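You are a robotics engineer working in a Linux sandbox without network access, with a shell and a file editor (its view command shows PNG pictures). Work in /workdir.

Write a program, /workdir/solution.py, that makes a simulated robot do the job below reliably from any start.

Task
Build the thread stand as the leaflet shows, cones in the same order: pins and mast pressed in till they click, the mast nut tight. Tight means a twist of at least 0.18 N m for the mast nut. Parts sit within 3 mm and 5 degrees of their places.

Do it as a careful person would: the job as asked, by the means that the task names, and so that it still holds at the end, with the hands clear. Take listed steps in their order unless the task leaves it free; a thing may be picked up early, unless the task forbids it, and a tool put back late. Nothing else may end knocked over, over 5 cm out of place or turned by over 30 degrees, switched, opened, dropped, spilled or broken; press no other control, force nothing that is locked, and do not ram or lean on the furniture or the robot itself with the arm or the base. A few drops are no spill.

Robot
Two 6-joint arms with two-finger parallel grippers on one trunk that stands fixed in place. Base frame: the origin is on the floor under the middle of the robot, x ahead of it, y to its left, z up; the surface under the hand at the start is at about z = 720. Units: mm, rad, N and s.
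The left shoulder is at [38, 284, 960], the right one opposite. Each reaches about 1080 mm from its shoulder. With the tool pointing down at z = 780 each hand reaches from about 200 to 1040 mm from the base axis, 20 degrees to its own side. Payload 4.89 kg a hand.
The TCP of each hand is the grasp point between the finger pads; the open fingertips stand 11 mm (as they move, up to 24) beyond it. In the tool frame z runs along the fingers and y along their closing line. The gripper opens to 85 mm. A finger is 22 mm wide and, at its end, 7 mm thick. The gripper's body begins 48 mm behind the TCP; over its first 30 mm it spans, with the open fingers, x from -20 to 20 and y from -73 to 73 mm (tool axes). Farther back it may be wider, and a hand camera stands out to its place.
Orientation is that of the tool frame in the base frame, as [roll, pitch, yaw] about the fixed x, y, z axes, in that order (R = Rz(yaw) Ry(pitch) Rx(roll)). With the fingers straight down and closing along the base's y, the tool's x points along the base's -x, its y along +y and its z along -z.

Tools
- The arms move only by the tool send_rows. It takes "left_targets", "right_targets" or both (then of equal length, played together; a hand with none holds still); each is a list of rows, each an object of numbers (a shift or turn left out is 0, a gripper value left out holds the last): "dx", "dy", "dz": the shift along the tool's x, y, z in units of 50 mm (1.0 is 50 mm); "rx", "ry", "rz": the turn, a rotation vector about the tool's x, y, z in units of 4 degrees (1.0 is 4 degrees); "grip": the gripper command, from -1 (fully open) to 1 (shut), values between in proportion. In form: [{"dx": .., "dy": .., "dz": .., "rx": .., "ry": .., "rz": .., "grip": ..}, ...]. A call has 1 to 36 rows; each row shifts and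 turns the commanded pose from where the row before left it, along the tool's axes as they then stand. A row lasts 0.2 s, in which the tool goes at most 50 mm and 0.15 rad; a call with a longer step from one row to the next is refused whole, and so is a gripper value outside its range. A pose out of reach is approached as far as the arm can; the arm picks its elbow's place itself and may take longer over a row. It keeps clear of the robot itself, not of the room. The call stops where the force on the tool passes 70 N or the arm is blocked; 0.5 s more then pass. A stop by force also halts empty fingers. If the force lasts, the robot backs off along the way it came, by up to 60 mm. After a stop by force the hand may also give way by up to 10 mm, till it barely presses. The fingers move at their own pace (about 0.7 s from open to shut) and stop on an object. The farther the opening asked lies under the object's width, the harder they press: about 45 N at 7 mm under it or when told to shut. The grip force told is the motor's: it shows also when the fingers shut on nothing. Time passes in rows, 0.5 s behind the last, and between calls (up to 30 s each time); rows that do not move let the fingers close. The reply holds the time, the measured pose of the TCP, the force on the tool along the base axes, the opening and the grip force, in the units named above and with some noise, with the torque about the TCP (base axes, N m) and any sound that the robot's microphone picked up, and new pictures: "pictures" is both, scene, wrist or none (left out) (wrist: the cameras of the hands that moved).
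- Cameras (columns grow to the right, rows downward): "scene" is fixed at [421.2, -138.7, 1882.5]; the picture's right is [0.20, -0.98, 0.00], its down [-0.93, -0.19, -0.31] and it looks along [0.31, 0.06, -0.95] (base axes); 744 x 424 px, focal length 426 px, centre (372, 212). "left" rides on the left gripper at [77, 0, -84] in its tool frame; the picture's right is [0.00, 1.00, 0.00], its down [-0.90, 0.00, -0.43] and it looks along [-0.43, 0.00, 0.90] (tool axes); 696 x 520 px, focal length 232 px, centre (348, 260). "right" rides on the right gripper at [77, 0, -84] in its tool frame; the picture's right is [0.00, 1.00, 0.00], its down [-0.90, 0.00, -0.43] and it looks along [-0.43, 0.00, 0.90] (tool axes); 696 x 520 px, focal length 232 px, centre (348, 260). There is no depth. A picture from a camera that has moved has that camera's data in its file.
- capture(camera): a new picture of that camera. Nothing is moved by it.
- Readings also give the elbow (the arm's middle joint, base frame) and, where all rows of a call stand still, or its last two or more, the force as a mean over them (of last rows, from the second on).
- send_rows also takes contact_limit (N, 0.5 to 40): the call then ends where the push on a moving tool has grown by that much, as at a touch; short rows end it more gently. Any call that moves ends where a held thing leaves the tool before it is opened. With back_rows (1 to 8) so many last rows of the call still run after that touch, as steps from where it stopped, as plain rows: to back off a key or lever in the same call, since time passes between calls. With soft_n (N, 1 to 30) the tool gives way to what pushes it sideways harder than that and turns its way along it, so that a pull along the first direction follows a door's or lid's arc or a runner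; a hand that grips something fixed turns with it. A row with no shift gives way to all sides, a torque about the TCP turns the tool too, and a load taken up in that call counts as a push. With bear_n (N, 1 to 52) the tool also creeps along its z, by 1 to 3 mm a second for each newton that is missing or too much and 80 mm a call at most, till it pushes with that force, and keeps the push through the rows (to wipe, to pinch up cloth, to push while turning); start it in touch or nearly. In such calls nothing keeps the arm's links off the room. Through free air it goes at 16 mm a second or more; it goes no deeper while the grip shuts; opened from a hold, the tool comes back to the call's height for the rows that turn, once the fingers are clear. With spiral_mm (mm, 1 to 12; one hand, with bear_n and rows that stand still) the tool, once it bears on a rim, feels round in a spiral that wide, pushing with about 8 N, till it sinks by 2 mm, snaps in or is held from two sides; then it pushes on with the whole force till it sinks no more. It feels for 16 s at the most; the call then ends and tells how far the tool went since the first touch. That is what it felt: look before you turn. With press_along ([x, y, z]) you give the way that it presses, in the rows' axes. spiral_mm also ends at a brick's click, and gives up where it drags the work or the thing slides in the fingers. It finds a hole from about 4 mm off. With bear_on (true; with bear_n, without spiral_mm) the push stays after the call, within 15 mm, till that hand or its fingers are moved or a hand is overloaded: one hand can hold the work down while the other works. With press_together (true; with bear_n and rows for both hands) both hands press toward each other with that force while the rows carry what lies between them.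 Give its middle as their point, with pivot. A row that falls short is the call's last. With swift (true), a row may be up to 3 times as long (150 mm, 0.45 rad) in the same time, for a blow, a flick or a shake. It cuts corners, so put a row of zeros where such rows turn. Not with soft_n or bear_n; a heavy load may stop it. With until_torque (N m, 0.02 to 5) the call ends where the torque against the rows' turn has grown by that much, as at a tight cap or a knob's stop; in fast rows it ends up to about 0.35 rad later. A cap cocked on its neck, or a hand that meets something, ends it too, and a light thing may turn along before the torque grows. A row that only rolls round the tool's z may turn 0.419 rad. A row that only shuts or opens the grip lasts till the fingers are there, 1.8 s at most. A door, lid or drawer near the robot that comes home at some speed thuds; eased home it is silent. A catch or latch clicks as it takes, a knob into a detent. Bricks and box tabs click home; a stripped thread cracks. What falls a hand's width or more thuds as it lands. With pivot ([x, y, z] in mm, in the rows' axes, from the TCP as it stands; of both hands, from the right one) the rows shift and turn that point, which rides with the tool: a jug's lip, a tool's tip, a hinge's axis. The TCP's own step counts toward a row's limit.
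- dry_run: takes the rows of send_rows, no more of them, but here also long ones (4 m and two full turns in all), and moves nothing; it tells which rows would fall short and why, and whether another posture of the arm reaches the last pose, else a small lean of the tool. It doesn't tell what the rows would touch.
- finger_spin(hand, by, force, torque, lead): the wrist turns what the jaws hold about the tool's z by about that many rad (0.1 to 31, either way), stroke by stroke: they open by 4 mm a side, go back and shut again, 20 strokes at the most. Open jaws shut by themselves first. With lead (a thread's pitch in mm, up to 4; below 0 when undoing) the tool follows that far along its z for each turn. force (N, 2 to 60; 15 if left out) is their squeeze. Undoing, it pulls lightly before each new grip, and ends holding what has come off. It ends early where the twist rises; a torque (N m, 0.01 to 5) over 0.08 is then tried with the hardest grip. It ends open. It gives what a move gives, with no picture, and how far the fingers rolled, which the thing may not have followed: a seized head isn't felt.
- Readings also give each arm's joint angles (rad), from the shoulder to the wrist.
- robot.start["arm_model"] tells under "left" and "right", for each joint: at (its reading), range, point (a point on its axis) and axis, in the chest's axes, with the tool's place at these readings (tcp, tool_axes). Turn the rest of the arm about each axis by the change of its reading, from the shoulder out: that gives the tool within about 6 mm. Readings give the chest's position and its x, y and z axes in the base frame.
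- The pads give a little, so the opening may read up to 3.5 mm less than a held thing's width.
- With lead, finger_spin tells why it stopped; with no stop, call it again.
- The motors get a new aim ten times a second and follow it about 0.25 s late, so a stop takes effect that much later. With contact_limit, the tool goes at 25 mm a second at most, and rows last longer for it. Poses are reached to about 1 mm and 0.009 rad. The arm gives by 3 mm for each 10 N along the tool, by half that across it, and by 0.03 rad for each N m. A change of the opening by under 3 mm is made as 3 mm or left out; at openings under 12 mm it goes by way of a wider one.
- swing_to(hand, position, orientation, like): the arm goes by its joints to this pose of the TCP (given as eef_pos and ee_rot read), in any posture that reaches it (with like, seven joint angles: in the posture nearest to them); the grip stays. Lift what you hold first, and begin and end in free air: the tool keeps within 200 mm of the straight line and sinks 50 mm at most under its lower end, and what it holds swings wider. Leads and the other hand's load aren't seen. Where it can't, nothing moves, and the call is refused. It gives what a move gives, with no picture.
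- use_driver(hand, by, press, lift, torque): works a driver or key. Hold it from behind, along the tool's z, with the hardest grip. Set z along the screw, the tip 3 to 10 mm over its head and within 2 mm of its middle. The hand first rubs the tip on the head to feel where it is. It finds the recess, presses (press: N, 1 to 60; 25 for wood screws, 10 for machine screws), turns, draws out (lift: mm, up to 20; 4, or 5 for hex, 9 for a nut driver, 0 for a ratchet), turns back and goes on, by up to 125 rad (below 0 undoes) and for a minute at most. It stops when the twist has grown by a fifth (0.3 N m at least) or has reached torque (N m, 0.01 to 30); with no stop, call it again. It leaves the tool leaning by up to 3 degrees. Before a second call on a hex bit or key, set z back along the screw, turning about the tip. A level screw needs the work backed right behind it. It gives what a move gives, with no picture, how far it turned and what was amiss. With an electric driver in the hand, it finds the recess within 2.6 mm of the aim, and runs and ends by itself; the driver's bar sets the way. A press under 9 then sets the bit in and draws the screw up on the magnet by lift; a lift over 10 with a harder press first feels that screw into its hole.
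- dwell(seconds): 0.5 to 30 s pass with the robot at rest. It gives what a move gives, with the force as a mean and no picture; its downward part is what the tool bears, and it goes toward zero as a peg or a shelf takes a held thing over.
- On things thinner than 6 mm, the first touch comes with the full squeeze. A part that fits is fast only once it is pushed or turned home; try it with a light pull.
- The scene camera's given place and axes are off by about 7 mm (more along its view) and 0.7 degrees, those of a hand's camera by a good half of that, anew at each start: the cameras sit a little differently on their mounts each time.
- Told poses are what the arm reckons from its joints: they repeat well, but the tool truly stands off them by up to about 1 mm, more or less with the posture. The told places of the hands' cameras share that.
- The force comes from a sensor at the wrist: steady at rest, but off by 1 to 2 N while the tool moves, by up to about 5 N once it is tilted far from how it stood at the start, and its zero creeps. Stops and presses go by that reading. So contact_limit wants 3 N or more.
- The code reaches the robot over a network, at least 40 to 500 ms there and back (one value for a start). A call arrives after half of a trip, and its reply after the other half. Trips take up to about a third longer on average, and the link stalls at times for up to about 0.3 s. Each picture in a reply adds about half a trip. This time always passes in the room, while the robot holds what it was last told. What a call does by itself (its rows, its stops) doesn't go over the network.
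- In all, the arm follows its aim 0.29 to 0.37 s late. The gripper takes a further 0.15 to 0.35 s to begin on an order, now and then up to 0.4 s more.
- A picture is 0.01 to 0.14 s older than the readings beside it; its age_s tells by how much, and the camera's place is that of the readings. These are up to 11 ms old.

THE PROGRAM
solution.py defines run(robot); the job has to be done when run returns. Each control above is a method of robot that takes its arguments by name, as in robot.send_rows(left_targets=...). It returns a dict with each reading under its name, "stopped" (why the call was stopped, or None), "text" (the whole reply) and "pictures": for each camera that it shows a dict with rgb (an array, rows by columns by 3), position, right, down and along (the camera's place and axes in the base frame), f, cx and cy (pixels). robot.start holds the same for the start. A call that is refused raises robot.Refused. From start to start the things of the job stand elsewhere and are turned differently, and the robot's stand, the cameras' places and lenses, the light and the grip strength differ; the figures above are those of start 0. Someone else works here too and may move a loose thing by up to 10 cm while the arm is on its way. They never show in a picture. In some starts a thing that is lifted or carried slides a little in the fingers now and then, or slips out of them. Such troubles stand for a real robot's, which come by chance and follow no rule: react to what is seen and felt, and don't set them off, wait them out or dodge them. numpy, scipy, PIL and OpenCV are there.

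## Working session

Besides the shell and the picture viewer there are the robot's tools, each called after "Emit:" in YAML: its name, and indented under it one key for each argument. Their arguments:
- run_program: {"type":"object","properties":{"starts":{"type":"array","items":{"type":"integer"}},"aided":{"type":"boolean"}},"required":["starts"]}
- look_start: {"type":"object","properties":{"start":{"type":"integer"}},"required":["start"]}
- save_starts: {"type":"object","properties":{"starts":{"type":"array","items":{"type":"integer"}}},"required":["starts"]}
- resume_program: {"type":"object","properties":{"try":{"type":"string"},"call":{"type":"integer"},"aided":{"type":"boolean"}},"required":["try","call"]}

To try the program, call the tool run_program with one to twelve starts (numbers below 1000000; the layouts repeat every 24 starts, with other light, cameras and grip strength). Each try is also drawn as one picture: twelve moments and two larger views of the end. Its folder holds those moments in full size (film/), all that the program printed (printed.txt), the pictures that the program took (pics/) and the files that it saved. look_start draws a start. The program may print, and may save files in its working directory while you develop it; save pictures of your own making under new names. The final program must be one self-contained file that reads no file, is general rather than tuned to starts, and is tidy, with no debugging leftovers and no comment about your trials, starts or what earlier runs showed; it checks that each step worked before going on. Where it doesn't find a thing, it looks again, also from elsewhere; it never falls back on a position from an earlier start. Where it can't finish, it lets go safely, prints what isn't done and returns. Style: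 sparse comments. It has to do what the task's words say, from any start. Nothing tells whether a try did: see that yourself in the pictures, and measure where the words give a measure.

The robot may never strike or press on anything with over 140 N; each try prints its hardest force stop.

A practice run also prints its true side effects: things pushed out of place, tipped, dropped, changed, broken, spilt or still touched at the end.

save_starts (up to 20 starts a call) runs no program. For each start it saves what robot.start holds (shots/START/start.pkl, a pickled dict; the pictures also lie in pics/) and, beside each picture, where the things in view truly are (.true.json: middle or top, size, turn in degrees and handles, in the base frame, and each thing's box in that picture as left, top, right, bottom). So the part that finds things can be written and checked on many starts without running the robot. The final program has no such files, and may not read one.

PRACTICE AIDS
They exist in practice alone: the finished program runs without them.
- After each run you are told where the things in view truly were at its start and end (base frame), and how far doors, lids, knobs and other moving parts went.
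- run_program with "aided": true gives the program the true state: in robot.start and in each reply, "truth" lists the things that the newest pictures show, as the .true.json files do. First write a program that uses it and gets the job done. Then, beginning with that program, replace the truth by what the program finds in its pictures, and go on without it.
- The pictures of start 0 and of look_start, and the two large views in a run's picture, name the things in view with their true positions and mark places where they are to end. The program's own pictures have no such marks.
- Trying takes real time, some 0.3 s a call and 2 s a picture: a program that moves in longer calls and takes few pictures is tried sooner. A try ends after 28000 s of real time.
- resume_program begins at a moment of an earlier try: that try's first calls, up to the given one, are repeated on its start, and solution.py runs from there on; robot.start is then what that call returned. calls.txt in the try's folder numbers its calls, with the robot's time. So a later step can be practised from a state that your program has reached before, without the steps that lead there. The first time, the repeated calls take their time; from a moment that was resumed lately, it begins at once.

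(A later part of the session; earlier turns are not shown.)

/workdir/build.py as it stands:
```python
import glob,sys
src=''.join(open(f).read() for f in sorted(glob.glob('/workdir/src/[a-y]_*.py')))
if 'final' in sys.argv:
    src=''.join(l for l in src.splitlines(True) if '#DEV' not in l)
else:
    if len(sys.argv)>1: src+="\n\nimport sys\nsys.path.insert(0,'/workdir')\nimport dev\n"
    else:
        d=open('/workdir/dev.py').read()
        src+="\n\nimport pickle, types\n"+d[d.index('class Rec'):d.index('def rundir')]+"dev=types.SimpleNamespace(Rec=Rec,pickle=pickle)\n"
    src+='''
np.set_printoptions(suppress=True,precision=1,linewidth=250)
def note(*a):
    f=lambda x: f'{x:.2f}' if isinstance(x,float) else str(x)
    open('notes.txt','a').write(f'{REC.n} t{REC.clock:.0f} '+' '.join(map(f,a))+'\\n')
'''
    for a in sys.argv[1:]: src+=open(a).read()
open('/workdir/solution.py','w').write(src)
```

View /workdir/v/a.png

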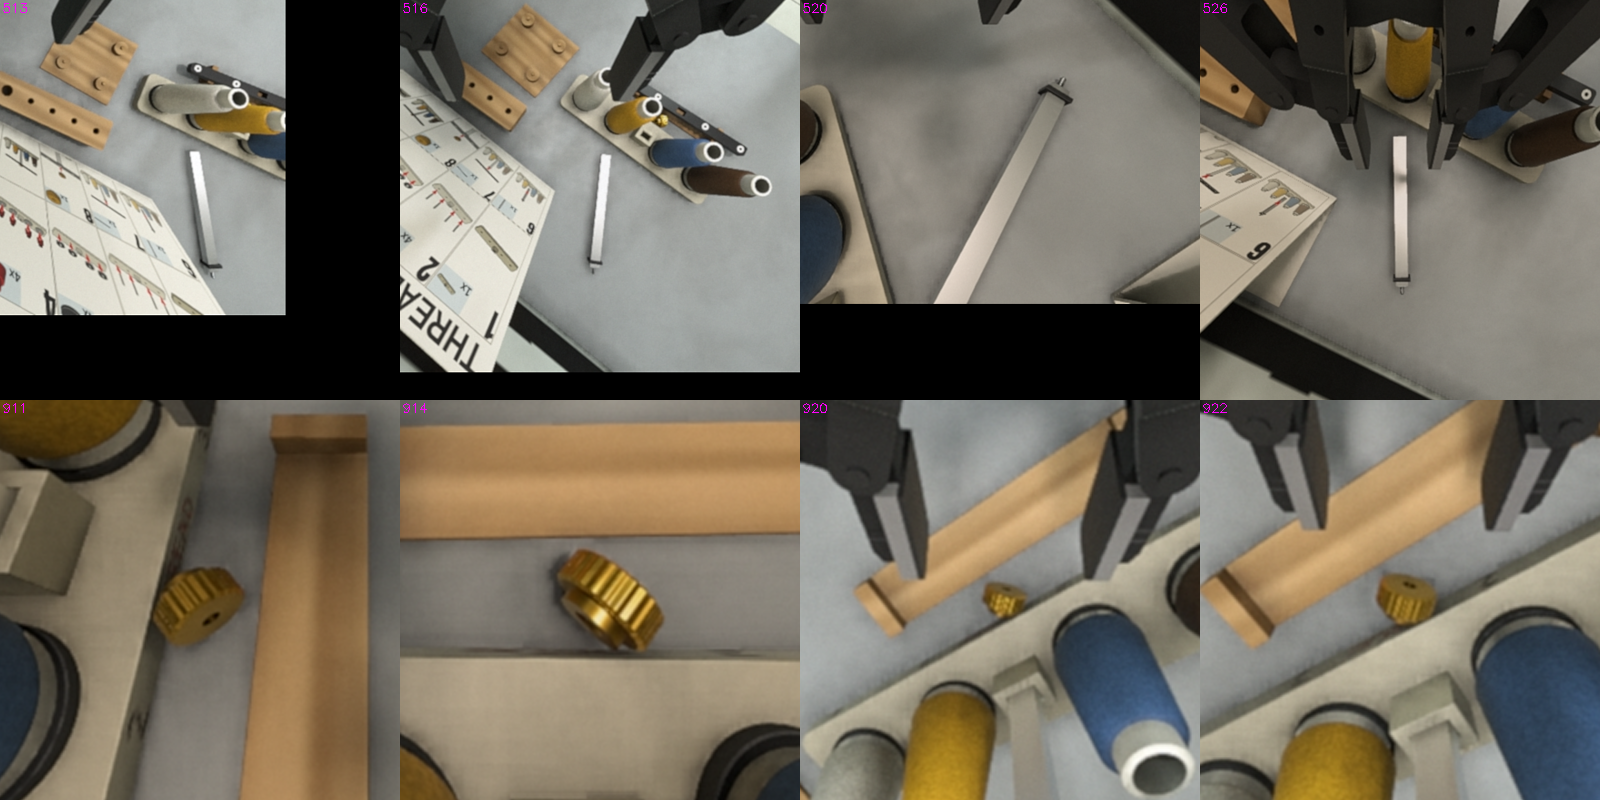

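```bash
cd /workdir && ls && wc -l src/* && cat rp1.log rp2.log | tail -20; ps aux | grep python | head
```

```text
__pycache__
build.py
cal.pkl
cases
core.py
data.py
dev.py
e1.log
e2.log
fix_c.npy
fix_l.npy
h.py
insp.pkl
lib0.py
lib1.py
m1.py
m2.py
m3.py
m4.py
m5.py
m6.py
m7.py
mc_all.log
mc_mast.log
mont.py
old1
old2
old3
old4
old5
old6
old7
pics
pins.pkl
rect.py
resume.json
rp.py
rp1.log
rp2.log
runs
shots
show.py
solution.py
src
start0
t1.py
t10.py
t11.py
t12.py
t13.py
t14.py
t15.py
t16.py
t17.py
t18.py
t19.py
t2.py
t20.py
t21.py
t22.py
t23.py
t24.py
t25.py
t26.py
t27.py
t28.py
t29.py
t3.py
t30.py
t31.py
t32.py
t33.py
t34.py
t35.py
t36.py
t37.py
t38.py
t39.py
t4.py
t40.py
t41.py
t42.py
t43.py
t44.py
t45.py
t46.py
t47.py
t48.py
t5.py
t50.py
t51.py
t52.py
t53.py
t54.py
t55.py
t6.py
t7.py
t8.log
t8.py
t9.py
tmp
v
vis0.py
worlds.pkl
x_inject.py
x_inject024.py
x_inject029.py
x_resume.py
x_smoke.py
  206 src/a_motion.py
  230 src/b_shapes.py
  284 src/c_vision.py
  239 src/d_find.py
  396 src/e_plan.py
  677 src/f_job.py
 2032 total
agent    12066  0.0  0.0   4320  2696 ?        S    06:56   0:00 grep python
```

```bash
cd /workdir && python build.py >/dev/null; cat src/a_motion.py src/b_shapes.py
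```

```text
"""Builds the thread stand: pins, pads, holders, cones, mast, guide, nut."""
import copy
import itertools
from dataclasses import dataclass, field
from functools import cached_property

import cv2
import numpy as np
from scipy.ndimage import gaussian_filter1d, map_coordinates
from scipy.optimize import least_squares
from scipy.sparse import coo_matrix
from scipy.sparse.csgraph import dijkstra
from scipy.spatial.transform import Rotation

UP = np.array([0.0, 0.0, 1.0])
norm = np.linalg.norm


class Trouble(Exception):
    """A step did not work out; the message says what was seen or felt."""


def unit(v):
    return v / np.maximum(norm(v, axis=-1, keepdims=True), 1e-9)


def wrap(angle, period=2 * np.pi):
    return (angle + period / 2) % period - period / 2


def spin(yaw):
    c, s = np.cos(yaw), np.sin(yaw)
    return np.array([[c, -s, 0], [s, c, 0], [0, 0, 1.0]])


def pitched(angle):
    c, s = np.cos(angle), np.sin(angle)
    return np.array([[c, 0, s], [0, 1.0, 0], [-s, 0, c]])


def step_up(value, low, high):
    return np.clip((value - low) / (high - low), 0, 1)


def apart(a, b):
    """The distance seen from above."""
    return norm(a[..., :2] - b[..., :2], axis=-1)


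def heading(yaw):
    return np.stack([np.cos(yaw), np.sin(yaw), 0 * yaw], -1)


# ---------------------------------------------------------------- arms
# A pose is [x, y, z, yaw, tilt]. The jaws always close along a level line;
# tilt swings the fingers about that line, towards the heading yaw.

SHOULDER, OFFSET, UPPER, FORE, WRIST, HAND = (60, 420, 960), 134, 425, 392, 100, 242
MAX_STRETCH, MAX_ROLL = 814, np.radians(171)
MAX_TURN, MAX_SINK = 0.145, 12  # in one row; sinking is slow so that an unforeseen touch stays light
CAMERA = np.array([77.0, 0, -84])


def tool_axes(q):
    ahead, tilt = heading(q[..., 3]), q[..., 4:5]
    x = -ahead * np.cos(tilt) - UP * np.sin(tilt)
    z = ahead * np.sin(tilt) - UP * np.cos(tilt)
    return np.stack([x, np.cross(z, x), z], -1)


def between(a, b, step=45.0, turn=0.13, sink=np.inf):
    """The poses after a, up to b."""
    d = b - a
    n = max(1, int(np.ceil(max(norm(d[:3]) / step, norm(d[3:]) / turn, -d[2] / sink))))
    return a + d * np.arange(1, n + 1)[:, None] / n


def moved(q, shift):
    return q + np.r_[shift, 0, 0]


def withdrawn(q, distance):
    back = -tool_axes(q)[..., 2]
    return q + distance * np.concatenate([back, 0 * back[..., :2]], -1)


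class Arm:
    def __init__(self, robot, side):
        self.robot, self.side = robot, side
        self.sign = 1 if side == "left" else -1
        self.shoulder = np.array(SHOULDER) * [1.0, self.sign, 1]
        self.camera_fix, self.table = np.zeros(6), None  # as calibrated; the table's level as this arm sees it
        self.table_colour = np.full(3, 140.0)
        self.held, self.hold = None, None  # the load in the tool's frame, and how it is held
        self.shut_width, self.clicked = 0.0, False
        self.read(robot.start)
        self.sync()
        self.idle_force = self.force

    def read(self, reply):
        self.reply = reply
        get = lambda name: np.array(reply[f"{self.side}_{name}"], float)
        self.p, self.R = get("eef_pos"), Rotation.from_euler("xyz", get("ee_rot")).as_matrix()
        self.force, self.torque = get("ft_force"), get("wrist_torque")
        self.width, self.squeeze = float(get("grip_width")), float(get("gripper_force"))
        self.clicked |= "snap" in str(reply.get("heard"))
        pan, *_, roll = -self.sign * get("joint angles")
        yaw = np.arctan2(-self.R[0, 1], self.R[1, 1])
        tilt = np.arctan2(-self.R[2, 0], -self.R[2, 2])
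        self.q = np.r_[self.p, pan - roll + wrap(yaw - pan + roll), tilt]
        return reply

    def sync(self):
        self.aim, self.aim_axes = self.q.copy(), self.R

    def anchor(self):
        """Reckons further moves from where the hand stands, not from where it was sent."""
        self.aim[:3] = self.p

    def links(self, q):
        """Joint places for poses q, with how far the arm is stretched and the wrist rolled."""
        axes = tool_axes(q)
        x, z = axes[..., 0], axes[..., 2]
        wrist = q[..., :3] - HAND * z
        d = wrist - self.shoulder
        radius = np.maximum(norm(d[..., :2], axis=-1), OFFSET)
        pan = np.arctan2(d[..., 1], d[..., 0]) + self.sign * np.arcsin(OFFSET / radius)
        out, left = heading(pan), heading(pan + np.pi / 2)
        link = unit(np.cross(z, left))
        bend = wrist - WRIST * link
        a, b = ((bend - self.shoulder) * out).sum(-1), bend[..., 2] - self.shoulder[2]
        stretch = np.hypot(a, b)
        cosine = (UPPER ** 2 + stretch ** 2 - FORE ** 2) / (2 * UPPER * stretch)
        rise = np.arctan2(b, a) + np.arccos(np.clip(cosine, -1, 1))
        elbow = self.shoulder + UPPER * (out * np.cos(rise)[..., None] + UP * np.sin(rise)[..., None])
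        roll = np.arctan2((np.cross(-link, x) * z).sum(-1), (-link * x).sum(-1))
        roll = pan - q[..., 3] + wrap(roll - pan + q[..., 3])
        ok = (stretch < MAX_STRETCH) & (a > 220) & (abs(roll) < MAX_ROLL)
        ok &= abs((z * left).sum(-1)) < 0.8
        return dict(axes=axes, wrist=wrist, bend=bend, elbow=elbow, link=link,
                    outward=left * self.sign, stretch=stretch, roll=roll, ok=ok)

    def load(self):
        return self.held.carried(self.p, self.R)

    def gripping(self):
        return self.width > self.shut_width - 3 and self.squeeze > 1.2

    def bearing(self, point):
        d = np.asarray(point)[:2] - self.shoulder[:2]
        return np.arctan2(d[1], d[0])

    def rows(self, poses):
        rows = []
        for q in poses:
            shift = self.aim_axes.T @ (q[:3] - self.aim[:3])
            turn = Rotation.from_matrix(self.aim_axes.T @ tool_axes(q)).as_rotvec()
            turn *= MAX_TURN / max(norm(turn), MAX_TURN)
            values = np.r_[shift / 50, np.degrees(turn) / 4]
            rows.append(dict(zip(("dx", "dy", "dz", "rx", "ry", "rz"), map(float, values))))
            self.aim, self.aim_axes = q.copy(), self.aim_axes @ Rotation.from_rotvec(turn).as_matrix()
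        return rows

    def send(self, rows, **options):
        try:
            reply = self.read(self.robot.send_rows(**{f"{self.side}_targets": rows}, **options))
        except self.robot.Refused:
            self.sync()
            raise
        if reply["stopped"]:
            self.sync()
        return reply["stopped"]

    def follow(self, *corners, step=45.0, **options):
        """Goes through the corners; returns why it was stopped, or None."""
        corners = [self.aim, *corners]
        poses = np.concatenate([between(a, b, step, sink=MAX_SINK) for a, b in zip(corners, corners[1:])])
        for start in range(0, len(poses), 36):
            if self.send(self.rows(poses[start:start + 36]), **options):
                return self.reply["stopped"]

    def wait(self, seconds=0.5):
        self.read(self.robot.dwell(seconds=seconds))

    def jaws(self, width):
        """Sends the fingers to the width and waits till they rest."""
        opening = width > self.width
        self.send([{"grip": 1 - width / 42.5}])
        for _ in range(4):
            before = self.width
            if opening and before > width - 2.5:
                break
            self.wait()
            if abs(self.width - before) < 0.5:
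                break

    def settle(self, target, point=np.zeros(3), within=0.45):
        """Brings a point that rides with the tool (tool axes) over the target."""
        for _ in range(4):
            miss = (target - self.p - self.R @ point) * [1, 1, 0]
            if norm(miss) < within:
                break
            self.follow(moved(self.aim, miss if norm(miss) > 1.5 else 0.7 * miss))

    def picture(self):
        return self.robot.capture(camera=self.side)["pictures"][self.side]


# ---------------------------------------------------------------- the kit
# Sizes in mm. A part's frame has its origin under its middle, z up, y along its length.

LIGHT, DARK = (0.3, 0.3, 0.3), (-0.3, -0.3, -0.3)
RED, WARM, COLD, ANY = (0.7, -0.7, 0), (0.7, 0, -0.7), (-0.7, 0, 0.7), (0, 0, 0)
CIRCLE = heading(np.arange(36) * np.pi / 18)
SQUARE = np.array([[1, -1, 0], [1, 1, 0], [-1, 1, 0], [-1, -1, 0.0]])


def disc(z, r, y=0):
    return CIRCLE * r + [0, y, z]


def oblong(z, half_x, half_y):
    return SQUARE * [half_x, half_y, 0] + [0, 0, z]


class Round:
    def __init__(self, z0, z1, r0, r1=None):
        self.z, self.r = (z0, z1), (r0, r1 or r0)
        self.low, self.high = disc(z0, self.r[0]), disc(z1, self.r[1])

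    def beside(self, p):
        return np.hypot(p[..., 0], p[..., 1]) - self.r[1]

    def distance(self, p):
        side = np.hypot(p[..., 0], p[..., 1]) - np.interp(p[..., 2], self.z, self.r)
        end = np.maximum(self.z[0] - p[..., 2], p[..., 2] - self.z[1])
        return np.hypot(np.maximum(side, 0), np.maximum(end, 0)) + np.minimum(np.maximum(side, end), 0)


class Block:
    def __init__(self, z0, z1, half_x, half_y):
        self.middle, self.half = UP * (z0 + z1) / 2, np.array([half_x, half_y, (z1 - z0) / 2])
        self.low, self.high, self.z_top = oblong(z0, half_x, half_y), oblong(z1, half_x, half_y), z1

    def beside(self, p):
        return (abs(p) - self.half)[..., :2].max(-1)

    def distance(self, p):
        d = abs(p - self.middle) - self.half
        return norm(np.maximum(d, 0), axis=-1) + np.minimum(d.max(-1), 0)


class Tent:
    """The leaflet with its prop; the printed face rises from the y axis."""

    def __init__(self, half_y, depth, height):
        self.half_y, self.depth, self.height = half_y, depth, height
        self.low = oblong(0, depth / 2, half_y) + [depth / 2, 0, 0]
        self.high = oblong(height, 1, half_y) + [depth, 0, 0]

    def distance(self, p):
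        face = (p[..., 2] * self.depth - p[..., 0] * self.height) / np.hypot(self.depth, self.height)
        d = np.stack([face, abs(p[..., 1]) - self.half_y, p[..., 2] - self.height], -1)
        return norm(np.maximum(d, 0), axis=-1) + np.minimum(d.max(-1), 0)


@dataclass(eq=False)
class Kind:
    name: str
    pieces: list
    outline: tuple = None  # how the part's colour differs from what lies around it
    marks: list = field(default_factory=list)  # anticlockwise flat loops, with how inside differs from outside
    round: bool = True
    postures: tuple = ()  # in which it can come to rest, its length along x

    @property
    def height(self):
        return self.pieces[-1].high[0, 2]

    @cached_property
    def skin(self):
        """Points all over the surface."""
        points = []
        for piece in self.pieces:
            for share in np.linspace(0, 1, 2 + int((piece.high[0, 2] - piece.low[0, 2]) / 14)):
                loop = (piece.low + share * (piece.high - piece.low))[::3 if isinstance(piece, Round) else 1]
                for a, b in zip(loop, np.roll(loop, -1, 0)):
                    points += list(np.linspace(a, b, 1 + int(norm(b - a) / 16), endpoint=False))
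        for r in np.arange(7, self.pieces[0].low[0, 0] - 5, 10) if self.round else ():
            points += list(disc(0, r)[::4])
        return np.array(points)

    @cached_property
    def radius(self):
        return norm(self.skin, axis=1).max()


PLACES = (135, 55, -55, -135)
RACK_PINS, RACK_MAST, RACK_FLOOR = (95, 50, 5, -40), -90, 6
CONE_ORDER = ("brown", "blue", "yellow", "white")
STANDING, LYING, INVERTED = pitched(0), pitched(np.pi / 2), pitched(np.pi)
ACROSS = np.pi / 2

BASE = Kind("base", [Block(0, 18, 42, 175), Block(18, 44, 13, 17)], round=False, marks=[
    (oblong(18, 42, 175), LIGHT), (oblong(44, 6.7, 10.7), DARK), *[(disc(18, 6, y), DARK) for y in PLACES]])
RACK = Kind("rack", [Block(0, 40, 30, 120)], WARM, round=False, marks=[
    (disc(39, 11.2, RACK_MAST), DARK), *[(disc(39, 5.8, y), DARK) for y in RACK_PINS]])
BOARD = Kind("pad board", [Block(0, 4, 79, 79)], round=False)
PEDESTAL = Kind("pedestal", [Round(0, 18, 12)])
CRADLE = Kind("cradle", [Block(0, 4, 19, 88)], round=False)
TRESTLE = Kind("trestle", [Block(0, 18, 19, 7)], round=False)
LEAFLET = Kind("leaflet", [Tent(210, 152, 263)], round=False, marks=[
    (np.array([[0, 210, 0], [0, -210, 0], [152, -210, 263], [152, 210, 263.0]]), LIGHT)])
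FLAT = (BASE, RACK, BOARD, PEDESTAL, CRADLE, TRESTLE)

PIN = Kind("pin", [Round(0, 86, 5), Round(86, 90, 5, 3.5)], ANY, postures=(LYING,))
PAD = Kind("pad", [Round(0, 7, 28)], DARK, [(disc(7, 7), ANY)], postures=(STANDING,))
HOLDER = Kind("holder", [Round(0, 24, 21, 18.5), Round(24, 40, 12)], RED, [(disc(40, 5.5), DARK)],
              postures=(STANDING, LYING, INVERTED))
CONE = Kind("cone", [Round(0, 9, 27), Round(9, 98, 29.3, 20.8), Round(98, 115, 14.9, 14.2)], ANY,
            [(disc(116, 10.8), DARK)], postures=(STANDING, LYING))
COLLAR = Block(210, 215, 8.5, 12.5)
MAST = Kind("mast", [Block(0, 210, 5, 9), COLLAR, Block(215, 224, 5, 9), Round(224, 236, 3)], ANY,
            [(np.r_[COLLAR.low[[i - 1, i]], COLLAR.high[[i, i - 1]]], DARK) for i in range(4)],
            round=False, postures=(LYING, LYING @ spin(ACROSS)))
GUIDE = Kind("guide", [Block(0, 10, 11, 148)], marks=[(disc(10, 7, y), LIGHT) for y in PLACES],
             round=False, postures=(spin(ACROSS),))
NUT = Kind("nut", [Round(0, 3, 9), Round(4, 15.2, 13.6)], WARM, [(disc(16, 3.1), DARK), (disc(0, 4)[::-1], DARK)],
           postures=(STANDING, LYING, INVERTED))
PARTS, PRESSED = (PIN, PAD, HOLDER, CONE, MAST, GUIDE, NUT), (PIN, MAST)

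FINGERTIPS = Kind("fingertips", [Block(0, 8, 1, 1)], round=False)
SHEAF = Kind("leaning mast", [Round(0, 236, 12, 45)])
EYELET = Kind("eyelet", [], marks=[(disc(0, 7), LIGHT)])
PIN_TOP = Kind("pin", [Round(70, 86, 5), Round(86, 90, 5, 3.5)], ANY, [(disc(90, 3.5), ANY)])
SOCKET = Kind("socket", [], marks=[(oblong(44, 6.7, 10.7), DARK), (oblong(44, 13, 17), ANY)], round=False)


@dataclass(eq=False)
class Thing:
    kind: Kind
    p: np.ndarray
    R: np.ndarray = field(default_factory=lambda: np.eye(3))
    colour: str = ""
    on: "Thing" = None  # what carries it
    mounted: bool = False

    def __str__(self):
        return f"{self.colour} {self.kind.name}".strip()

    @property
    def yaw(self):
        return np.arctan2(-self.R[0, 1], self.R[1, 1])

    @property
    def axis(self):
        return self.R[:, 2]

    @property
    def upright(self):
        return self.axis[2] > 0.98

    @property
    def middle(self):
        return self.at(0, 0, self.kind.height / 2)

    @property
    def skin(self):
        return self.to_world(self.kind.skin)

    @property
    def lengthwise(self):
        """The yaw along which it is longest."""
        x, y = np.linalg.svd(self.skin[:, :2] - self.skin[:, :2].mean(0), full_matrices=False)[2][0]
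        return np.arctan2(y, x)

    def shifted(self, shift):
        return Thing(self.kind, self.p + shift, self.R, self.colour)

    def at(self, *local):
        return self.p + self.R @ np.array(local, float)

    def to_world(self, points):
        return points @ self.R.T + self.p

    def carried(self, p, R):
        return Thing(self.kind, p + R @ self.p, R @ self.R, self.colour)

    def seen_from(self, p, R):
        return self.carried(-R.T @ p, R.T)

    def distance(self, points):
        local = (points - self.p) @ self.R
        return np.min([piece.distance(local) for piece in self.kind.pieces], 0)


def mismatch(a, b):
    """How far the farthest point of one thing is from its place in the other; half turns of bars don't count."""
    if a.kind.round:
        return max(norm(a.p - b.p), norm(a.middle - b.middle), 0.5 * a.kind.radius * norm(a.axis - b.axis))
    return norm(a.p - b.p) + 100 * (abs(wrap(a.yaw - b.yaw, np.pi)) + norm(a.axis - b.axis))


def needs_standing(part):
    return not part.upright and part.kind not in PRESSED


def fingertip(width):
    """How far the fingertips stand beyond the TCP."""
    return np.sqrt(57 ** 2 - (width / 2 - 6) ** 2) - 32.5


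def hand_hulls(width):
    gap, tip = width / 2, fingertip(width)
    finger = list(itertools.product((-11.5, 11.5), (gap, gap + 13), (tip - 40, tip)))
    linkage = [(s * x, y, z) for s in (-1, 1) for x, y, z in (
        (15, gap, tip - 38), (15, gap + 33, tip - 42), (20, 73, -90), (20, 5, -76), (20, gap - 1, tip - 48))]
    palm = list(itertools.product((-20, 20), (-30, 30), (-90, -48)))
    return [np.array(palm)] + [np.array(h) * [1, s, 1] for h in (finger, linkage) for s in (-1, 1)]


def finger_points(width, opening):
    """The outline of the fingertips, from shut on this width to open."""
    tip = fingertip(width)
    return np.array([(x, s * y, tip - h) for x in (-11, 0, 11) for h, back in ((0, 7), (6, 12), (15, 12), (24, 12))
                     for y in (width / 2 + 3, opening / 2 + back) for s in (-1, 1)])


def hand_spheres(width):
    gap, tip = width / 2, fingertip(width)
    finger = [(x, gap + y, tip - h, r) for x in (-6, 6) for y, h, r in ((4, 4.5, 5), (5.5, 14, 6.5), (5.5, 25, 6.5))]
    side = finger + [(0, gap + 8, tip - 36, 13), (0, gap + 18, tip - 48, 16), (0, 54, -68, 20), (0, 54, -88, 20),
                     (0, 27, -68, 20)]
    rest = [(0, 0, -68, 20), (0, 0, -92, 24), (-38, 0, -98, 24), (80, 0, -100, 22), (52, 0, -112, 16),
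            *[(0, 0, -h, 42) for h in (132, 165, 200, 240, 268)]]
    return np.array([(x, s * y, z, r) for s in (-1, 1) for x, y, z, r in side] + rest, float)
```

```bash
cd /workdir && cat src/c_vision.py
```

```text
# ---------------------------------------------------------------- seeing

class View:
    """A hand camera's picture, with the hand itself masked out."""

    def __init__(self, picture, arm):
        self.arm, self.tool, self.width = arm, (arm.p, arm.R), arm.width
        self.load = hulls_of(arm.load()) if arm.held else []
        self.rgb = picture["rgb"].astype(np.float32)
        u, _, v = np.linalg.svd(np.array([picture[k] for k in ("right", "down", "along")], float))
        self.told = np.array(picture["position"], float), u @ v
        self.f, self.centre = picture["f"], np.array([picture["cx"], picture["cy"]]) - 0.5
        self.fresh = 1.0
        self.refresh()

    def correct(self, fix):
        eye, axes = self.told
        self.eye, self.axes = eye + fix[:3] @ axes, Rotation.from_rotvec(fix[3:] / 100).as_matrix() @ axes

    def refresh(self):
        self.correct(self.arm.camera_fix)
        p, R = self.tool
        fingers = self.cover([h @ R.T + p for h in hand_hulls(self.width)], 3 if self.arm.table else 20)
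        self.hand = fingers | self.cover(self.load, 5)

    def project(self, points):
        d = (points - self.eye) @ self.axes.T
        return self.centre + self.f * d[..., :2] / np.maximum(d[..., 2:], 1.0)

    def rays(self, pixels):
        xy = (pixels - self.centre) / self.f
        return unit(np.concatenate([xy, np.ones_like(xy[..., :1])], -1) @ self.axes)

    def cover(self, hulls, grow=0):
        mask = np.zeros(self.rgb.shape[:2], np.uint8)
        for points in hulls:
            if ((points - self.eye) @ self.axes[2]).min() > 5:
                cv2.fillConvexPoly(mask, cv2.convexHull(self.project(points).round().astype(np.int32)), 1)
        if grow:
            mask = cv2.dilate(mask, np.ones((2 * abs(grow) + 1,) * 2, np.uint8))
        return mask > 0

    def shows(self, points, hidden=None):
        hidden = self.hand if hidden is None else hidden
        u, v = np.moveaxis(self.project(points).round().astype(int), -1, 0)
        height, width = hidden.shape
        inside = (u > 3) & (u < width - 4) & (v > 3) & (v < height - 4) & ((points - self.eye) @ self.axes[2] > 20)
        return inside & ~hidden[v.clip(0, height - 1), u.clip(0, width - 1)]

    def sample(self, image, points):
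        pixels = self.project(points).astype(np.float32)
        return cv2.remap(image, pixels[..., 0], pixels[..., 1], cv2.INTER_LINEAR)

    def tones(self):
        """Lightness, redness and yellowness, as log ratios to the table top."""
        r, g, b = np.moveaxis(np.log((self.rgb + 6) / (self.arm.table_colour + 6)), -1, 0).astype(np.float32)
        return g, r - g, g - b

    def news(self, earlier, gone, known):
        """This view, weighted by how it differs from an earlier one, or else from its own background."""
        now = np.log(self.rgb + 10)
        then = np.log(cv2.medianBlur(self.rgb.astype(np.uint8), 101) + np.float32(10))
        if earlier:
            pixels = np.dstack(np.indices(self.hand.shape)[::-1])
            old = np.log(earlier.sample(earlier.rgb, self.eye + 450 * self.rays(pixels)) + 10)
            same = ~(self.hand | earlier.hand | self.cover(hulls_of(*gone), 5))
            then[same] = old[same] + np.median(now[same] - old[same], 0)
        view = copy.copy(self)
        change = np.maximum(now - cv2.dilate(then, None), cv2.erode(then, None) - now).max(2)
        view.fresh, view.hand = step_up(change, 0.05, 0.2), self.hand | self.cover(hulls_of(*known), 2)
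        return view


def hulls_of(*things):
    return [thing.to_world(np.r_[piece.low, piece.high]) for thing in things for piece in thing.kind.pieces]


def outline_edges(piece, eye):
    low, high = piece.low, piece.high
    next_low, next_high = np.roll(low, -1, 0), np.roll(high, -1, 0)
    facing = (np.cross(next_low - low, high - low) * (eye - low)).sum(1) > 0
    top, bottom, sides = facing != (eye[2] > high[0, 2]), facing != (eye[2] < low[0, 2]), facing != np.roll(facing, 1)
    sides &= isinstance(piece, Round) or high[0, 2] - low[0, 2] > 50
    return np.r_[high[top], low[bottom], low[sides]], np.r_[next_high[top], next_low[bottom], high[sides]]


def edge_points(view, thing, hidden):
    """Points on the edges that the view should show: place, direction, inner side and contrast."""
    kind, eye = thing.kind, (view.eye - thing.p) @ thing.R
    loops = [(loop, np.roll(loop, -1, 0), loop.mean(0), contrast, hidden)
             for loop, contrast in kind.marks if unit(eye - loop[0]) @ unit(np.cross(*np.diff(loop[:3], axis=0))) > 0.25]
    if kind.outline is not None:
        hulls = hulls_of(thing)
        for i, piece in enumerate(kind.pieces):
            behind = hidden | view.cover(hulls[:i] + hulls[i + 1:], 1)
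            loops.append((*outline_edges(piece, eye), np.r_[piece.low, piece.high].mean(0), kind.outline, behind))
    found = [np.zeros((0, 4, 3))]
    for starts, ends, middle, contrast, mask in loops:
        for a, b in zip(starts, ends):
            length = norm(b - a)
            n = int(np.clip(length / 3, 1, 24))
            rim = 0.1 if length > 50 else 0.15
            points = a + (b - a) * (rim + (1 - 2 * rim) * (np.arange(n)[:, None] + 0.5) / n)
            points = points[view.shows(thing.to_world(points), mask)]
            found.append(np.stack(np.broadcast_arrays(points, (b - a) / length, middle, contrast), 1))
    return np.concatenate(found)


def find_edges(view, thing, edges, reach):
    """Where the picture has these edges, within reach pixels of the thing's present pose."""
    points, along, middles, contrast = np.moveaxis(edges, 1, 0)
    pixels = view.project(thing.to_world(points))
    across = unit(view.project(thing.to_world(points + 0.1 * along)) - pixels)[:, ::-1] * [1, -1]
    across *= np.sign((across * (pixels - view.project(thing.to_world(middles)))).sum(1))[:, None]
    steps = np.arange(-reach - 2, reach + 2.01, 0.25)
    line = (pixels[:, None] + across[:, None] * steps[:, None]).astype(np.float32)
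    colours = cv2.remap(view.rgb, line[..., 0], line[..., 1], cv2.INTER_CUBIC, borderMode=cv2.BORDER_REPLICATE)
    fall = -4 * gaussian_filter1d(colours * (140 / view.arm.table_colour), 2.5, axis=1, order=1)[:, 7:-7]
    strength = np.where(contrast.any(1)[:, None], (fall * contrast[:, None]).sum(2), norm(fall, axis=2) / 1.7)
    steps, inner = steps[8:-8], strength[:, 1:-1]
    peaks = (inner >= strength[:, :-2]) & (inner > strength[:, 2:]) & (inner > 2.0)
    merit = np.where(peaks, inner * (1 - 0.5 * (steps / reach) ** 2), 0)
    i, k = np.arange(len(edges)), merit.argmax(1)
    a, b, c = strength[i, k], strength[i, k + 1], strength[i, k + 2]
    offset = steps[k] + 0.125 * (a - c) / np.minimum(a - 2 * b + c, -1e-6)
    ok = peaks.any(1)
    return points[ok], (pixels + across * offset[:, None])[ok], across[ok], b[ok]


def on_table(thing, x):
    """Free to slide and, where that shows, to turn."""
    turn = x[2] / 100 * (not (thing.kind.round and abs(thing.axis[2]) > 0.98))
    return Thing(thing.kind, thing.p + [x[0], x[1], 0], spin(turn) @ thing.R, thing.colour)


def in_space(thing, x):
    turn = Rotation.from_rotvec(thing.R @ (x[3:] * [1, 1, not thing.kind.round]) / 100).as_matrix()
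    return thing.carried(thing.middle - turn @ thing.middle + x[:3], turn)


def in_hole(thing, x):
    """Free to lean and turn in a wide hole."""
    pivot, turn = thing.at(0, 0, 17), Rotation.from_rotvec(thing.R @ x / 100).as_matrix()
    return thing.carried(pivot - turn @ pivot, turn)


def fit(views, thing, reaches=(6, 4, 2.5, 1.5), free=on_table, leeway=(20, 20, 20), blockers=(), strict=False):
    """Fits the thing's edges to the views; returns it with the share of its edges that match.

    If strict, faint edges count less, and so do edges that all face one way, as the table's own do."""
    x, leeway = np.zeros(len(leeway)), np.array(leeway, float)
    hidden = [v.hand | v.cover(hulls_of(*blockers), 2) for v in views]
    for reach in reaches:
        now = free(thing, x)
        sought = [(v, edge_points(v, now, h)) for v, h in zip(views, hidden)]
        found = [(v, *find_edges(v, now, e, reach)) for v, e in sought if len(e)]
        total = sum(len(e) for _, e in sought)
        if sum(len(f[1]) for f in found) < 8:
            return thing, 0.0

        def misses(y):
            trial = free(thing, y)
            return np.concatenate([((v.project(trial.to_world(p)) - q) * n).sum(1) for v, p, q, n, _ in found])

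        strength = np.concatenate([f[4] for f in found])
        weights = np.sqrt(np.minimum(strength / 10, 1))
        x = least_squares(lambda y: np.r_[misses(y) * weights, 0.3 * y / leeway], x,
                          loss="cauchy", f_scale=0.3 * reach, max_nfev=25).x
    thing, match = free(thing, x), 0.0
    for view, points, pixels, across, strength in found:
        points = thing.to_world(points)
        close = abs(((view.project(points) - pixels) * across).sum(1)) < 0.5 + 0.7 * view.f / norm(points - view.eye, axis=1)
        votes = close * np.minimum(strength / (12 if strict else 5), 1)
        match += votes.sum() - strict * 0.7 * norm(votes @ across)
    return thing, match / max(total, 60 if strict else 16)


class Plan:
    """The table from above, on a grid."""

    def __init__(self, middle=(760, 0), half=(440, 780), cell=2.0):
        self.cell = cell
        x, y = (np.arange(m - h, m + h, cell) for m, h in zip(middle, half))
        self.xy = np.stack(np.meshgrid(x, y, indexing="ij"), -1)

    def level(self, z):
        return np.dstack([self.xy, np.full(self.xy.shape[:2], z)])

    def blend(self, views, feature, z, match=None):
        """A feature of the pictures laid on the level z and averaged; steep, near views count most."""
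        points, total, weights = self.level(z), 0, 1e-9
        for view in views:
            image = view.sample((feature(*view.tones()) * view.fresh).astype(np.float32), points)
            weight = view.shows(points).astype(np.float32)
            if match is not None:
                image = likeness(image, match)
                weight = cv2.erode(weight, np.ones(match.shape, np.uint8), borderValue=0)
            weight *= ((view.eye[2] - z) / norm(points - view.eye, axis=-1)) ** 3
            total, weights = total + image * weight, weights + weight
        return (total / weights).astype(np.float32)

    def stencil(self, reach, pattern, yaw=0.0):
        steps = np.arange(-(reach // self.cell), reach // self.cell + 1) * self.cell
        x, y = np.meshgrid(steps, steps, indexing="ij")
        c, s = np.cos(yaw), np.sin(yaw)
        return cv2.GaussianBlur(pattern(c * x + s * y, c * y - s * x).astype(np.float32), (3, 3), 0.6)

    def contrast(self, image, reach, inside, around, yaw=0.0):
        a, b = self.stencil(reach, inside, yaw), self.stencil(reach, around, yaw)
        return cv2.filter2D(image, -1, a / a.sum() - b / b.sum(), borderType=cv2.BORDER_CONSTANT)

    def best_turns(self, image, reach, inside, around, degrees):
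        """For each cell, the greatest contrast and the yaw that gives it."""
        scores = np.array([self.contrast(image, reach, inside, around, yaw) for yaw in np.radians(degrees)])
        return scores.max(0), np.radians(degrees)[scores.argmax(0)]

    def peaks(self, score, least, spacing, most=8):
        score = score.copy()
        for _ in range(most):
            cell = np.unravel_index(score.argmax(), score.shape)
            if score[cell] < least:
                return
            yield self.xy[cell], cell
            score[norm(self.xy - self.xy[cell], axis=-1) < spacing] = -1


def likeness(image, pattern):
    """Correlation with the pattern; faint texture scores low."""
    size, pattern = pattern.shape, (pattern - pattern.mean()) / pattern.std()
    spread = cv2.blur(image * image, size) - cv2.blur(image, size) ** 2
    return cv2.filter2D(image, -1, pattern / pattern.size) / np.sqrt(np.maximum(spread, 0) + 0.08 ** 2)


def lightness(light, red, yellow):
    return np.exp(light)


def find_guide(views, plan, z):
    """The guide, by the row of its four eyelets; z is the level of its underside."""
    ring = plan.stencil(10, lambda x, y: (np.hypot(x, y) > 3) & (np.hypot(x, y) < 7.3))
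    best, guide = 0.5, None
    for view in views:
        score = plan.blend([view], lightness, z + 10, ring)
        for a, b in itertools.combinations([xy for xy, _ in plan.peaks(score, 0.4, 30, 12)], 2):
            if abs(norm(a - b) - 270) < 12:
                row = (a + b) / 2 + np.array(PLACES)[:, None] * unit(a - b)
                merit = np.mean([score[norm(plan.xy - p, axis=-1) < 6].max(initial=0) for p in row])
                if merit > best:
                    yaw = wrap(np.arctan2(*(a - b)[::-1]) - np.pi / 2, np.pi)
                    best, guide = merit, Thing(GUIDE, np.r_[(a + b) / 2, z], spin(yaw))
    return guide


def eyelet(view, guess):
    """The pixel of the eyelet that lies near the guess, or None."""
    plan = Plan(guess[:2], (34, 34), 1.0)
    ring = plan.stencil(10, lambda x, y: (np.hypot(x, y) > 3) & (np.hypot(x, y) < 7.3))
    for xy, _ in plan.peaks(plan.blend([view], lightness, guess[2], ring), 0.6, 30, 1):
        ring, match = fit([view], Thing(EYELET, np.r_[xy, guess[2]]), (2.5, 1.5, 1.5))
        if match > 0.8:
            return view.project(ring.p)


def calibrate(views, guide):
    """Finds how the camera truly sits on the hand, and the level of the guide's eyelets."""
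    marks = np.array([guide.at(0, y, 10) for y in PLACES])
    seen = [(view, k, eyelet(view, marks[k])) for view in views for k in range(4)]
    seen = [s for s in seen if s[2] is not None]
    if len(seen) < 10:
        raise Trouble("too few of the guide's eyelets were seen to check a hand camera")

    def misses(x):
        for view in views:
            view.correct(x[:6])
        trial = on_table(guide, x[6:9])
        pixels = [view.project(trial.at(0, PLACES[k], 10 + x[9])) - pixel for view, k, pixel in seen]
        return np.concatenate(pixels + [0.01 * x])

    result = least_squares(misses, np.zeros(10), loss="soft_l1", f_scale=0.3)
    if np.median(abs(result.fun)) > 0.5:
        raise Trouble("the views of the guide do not agree")
    return result.x[:6], marks[0, 2] + result.x[9]
```

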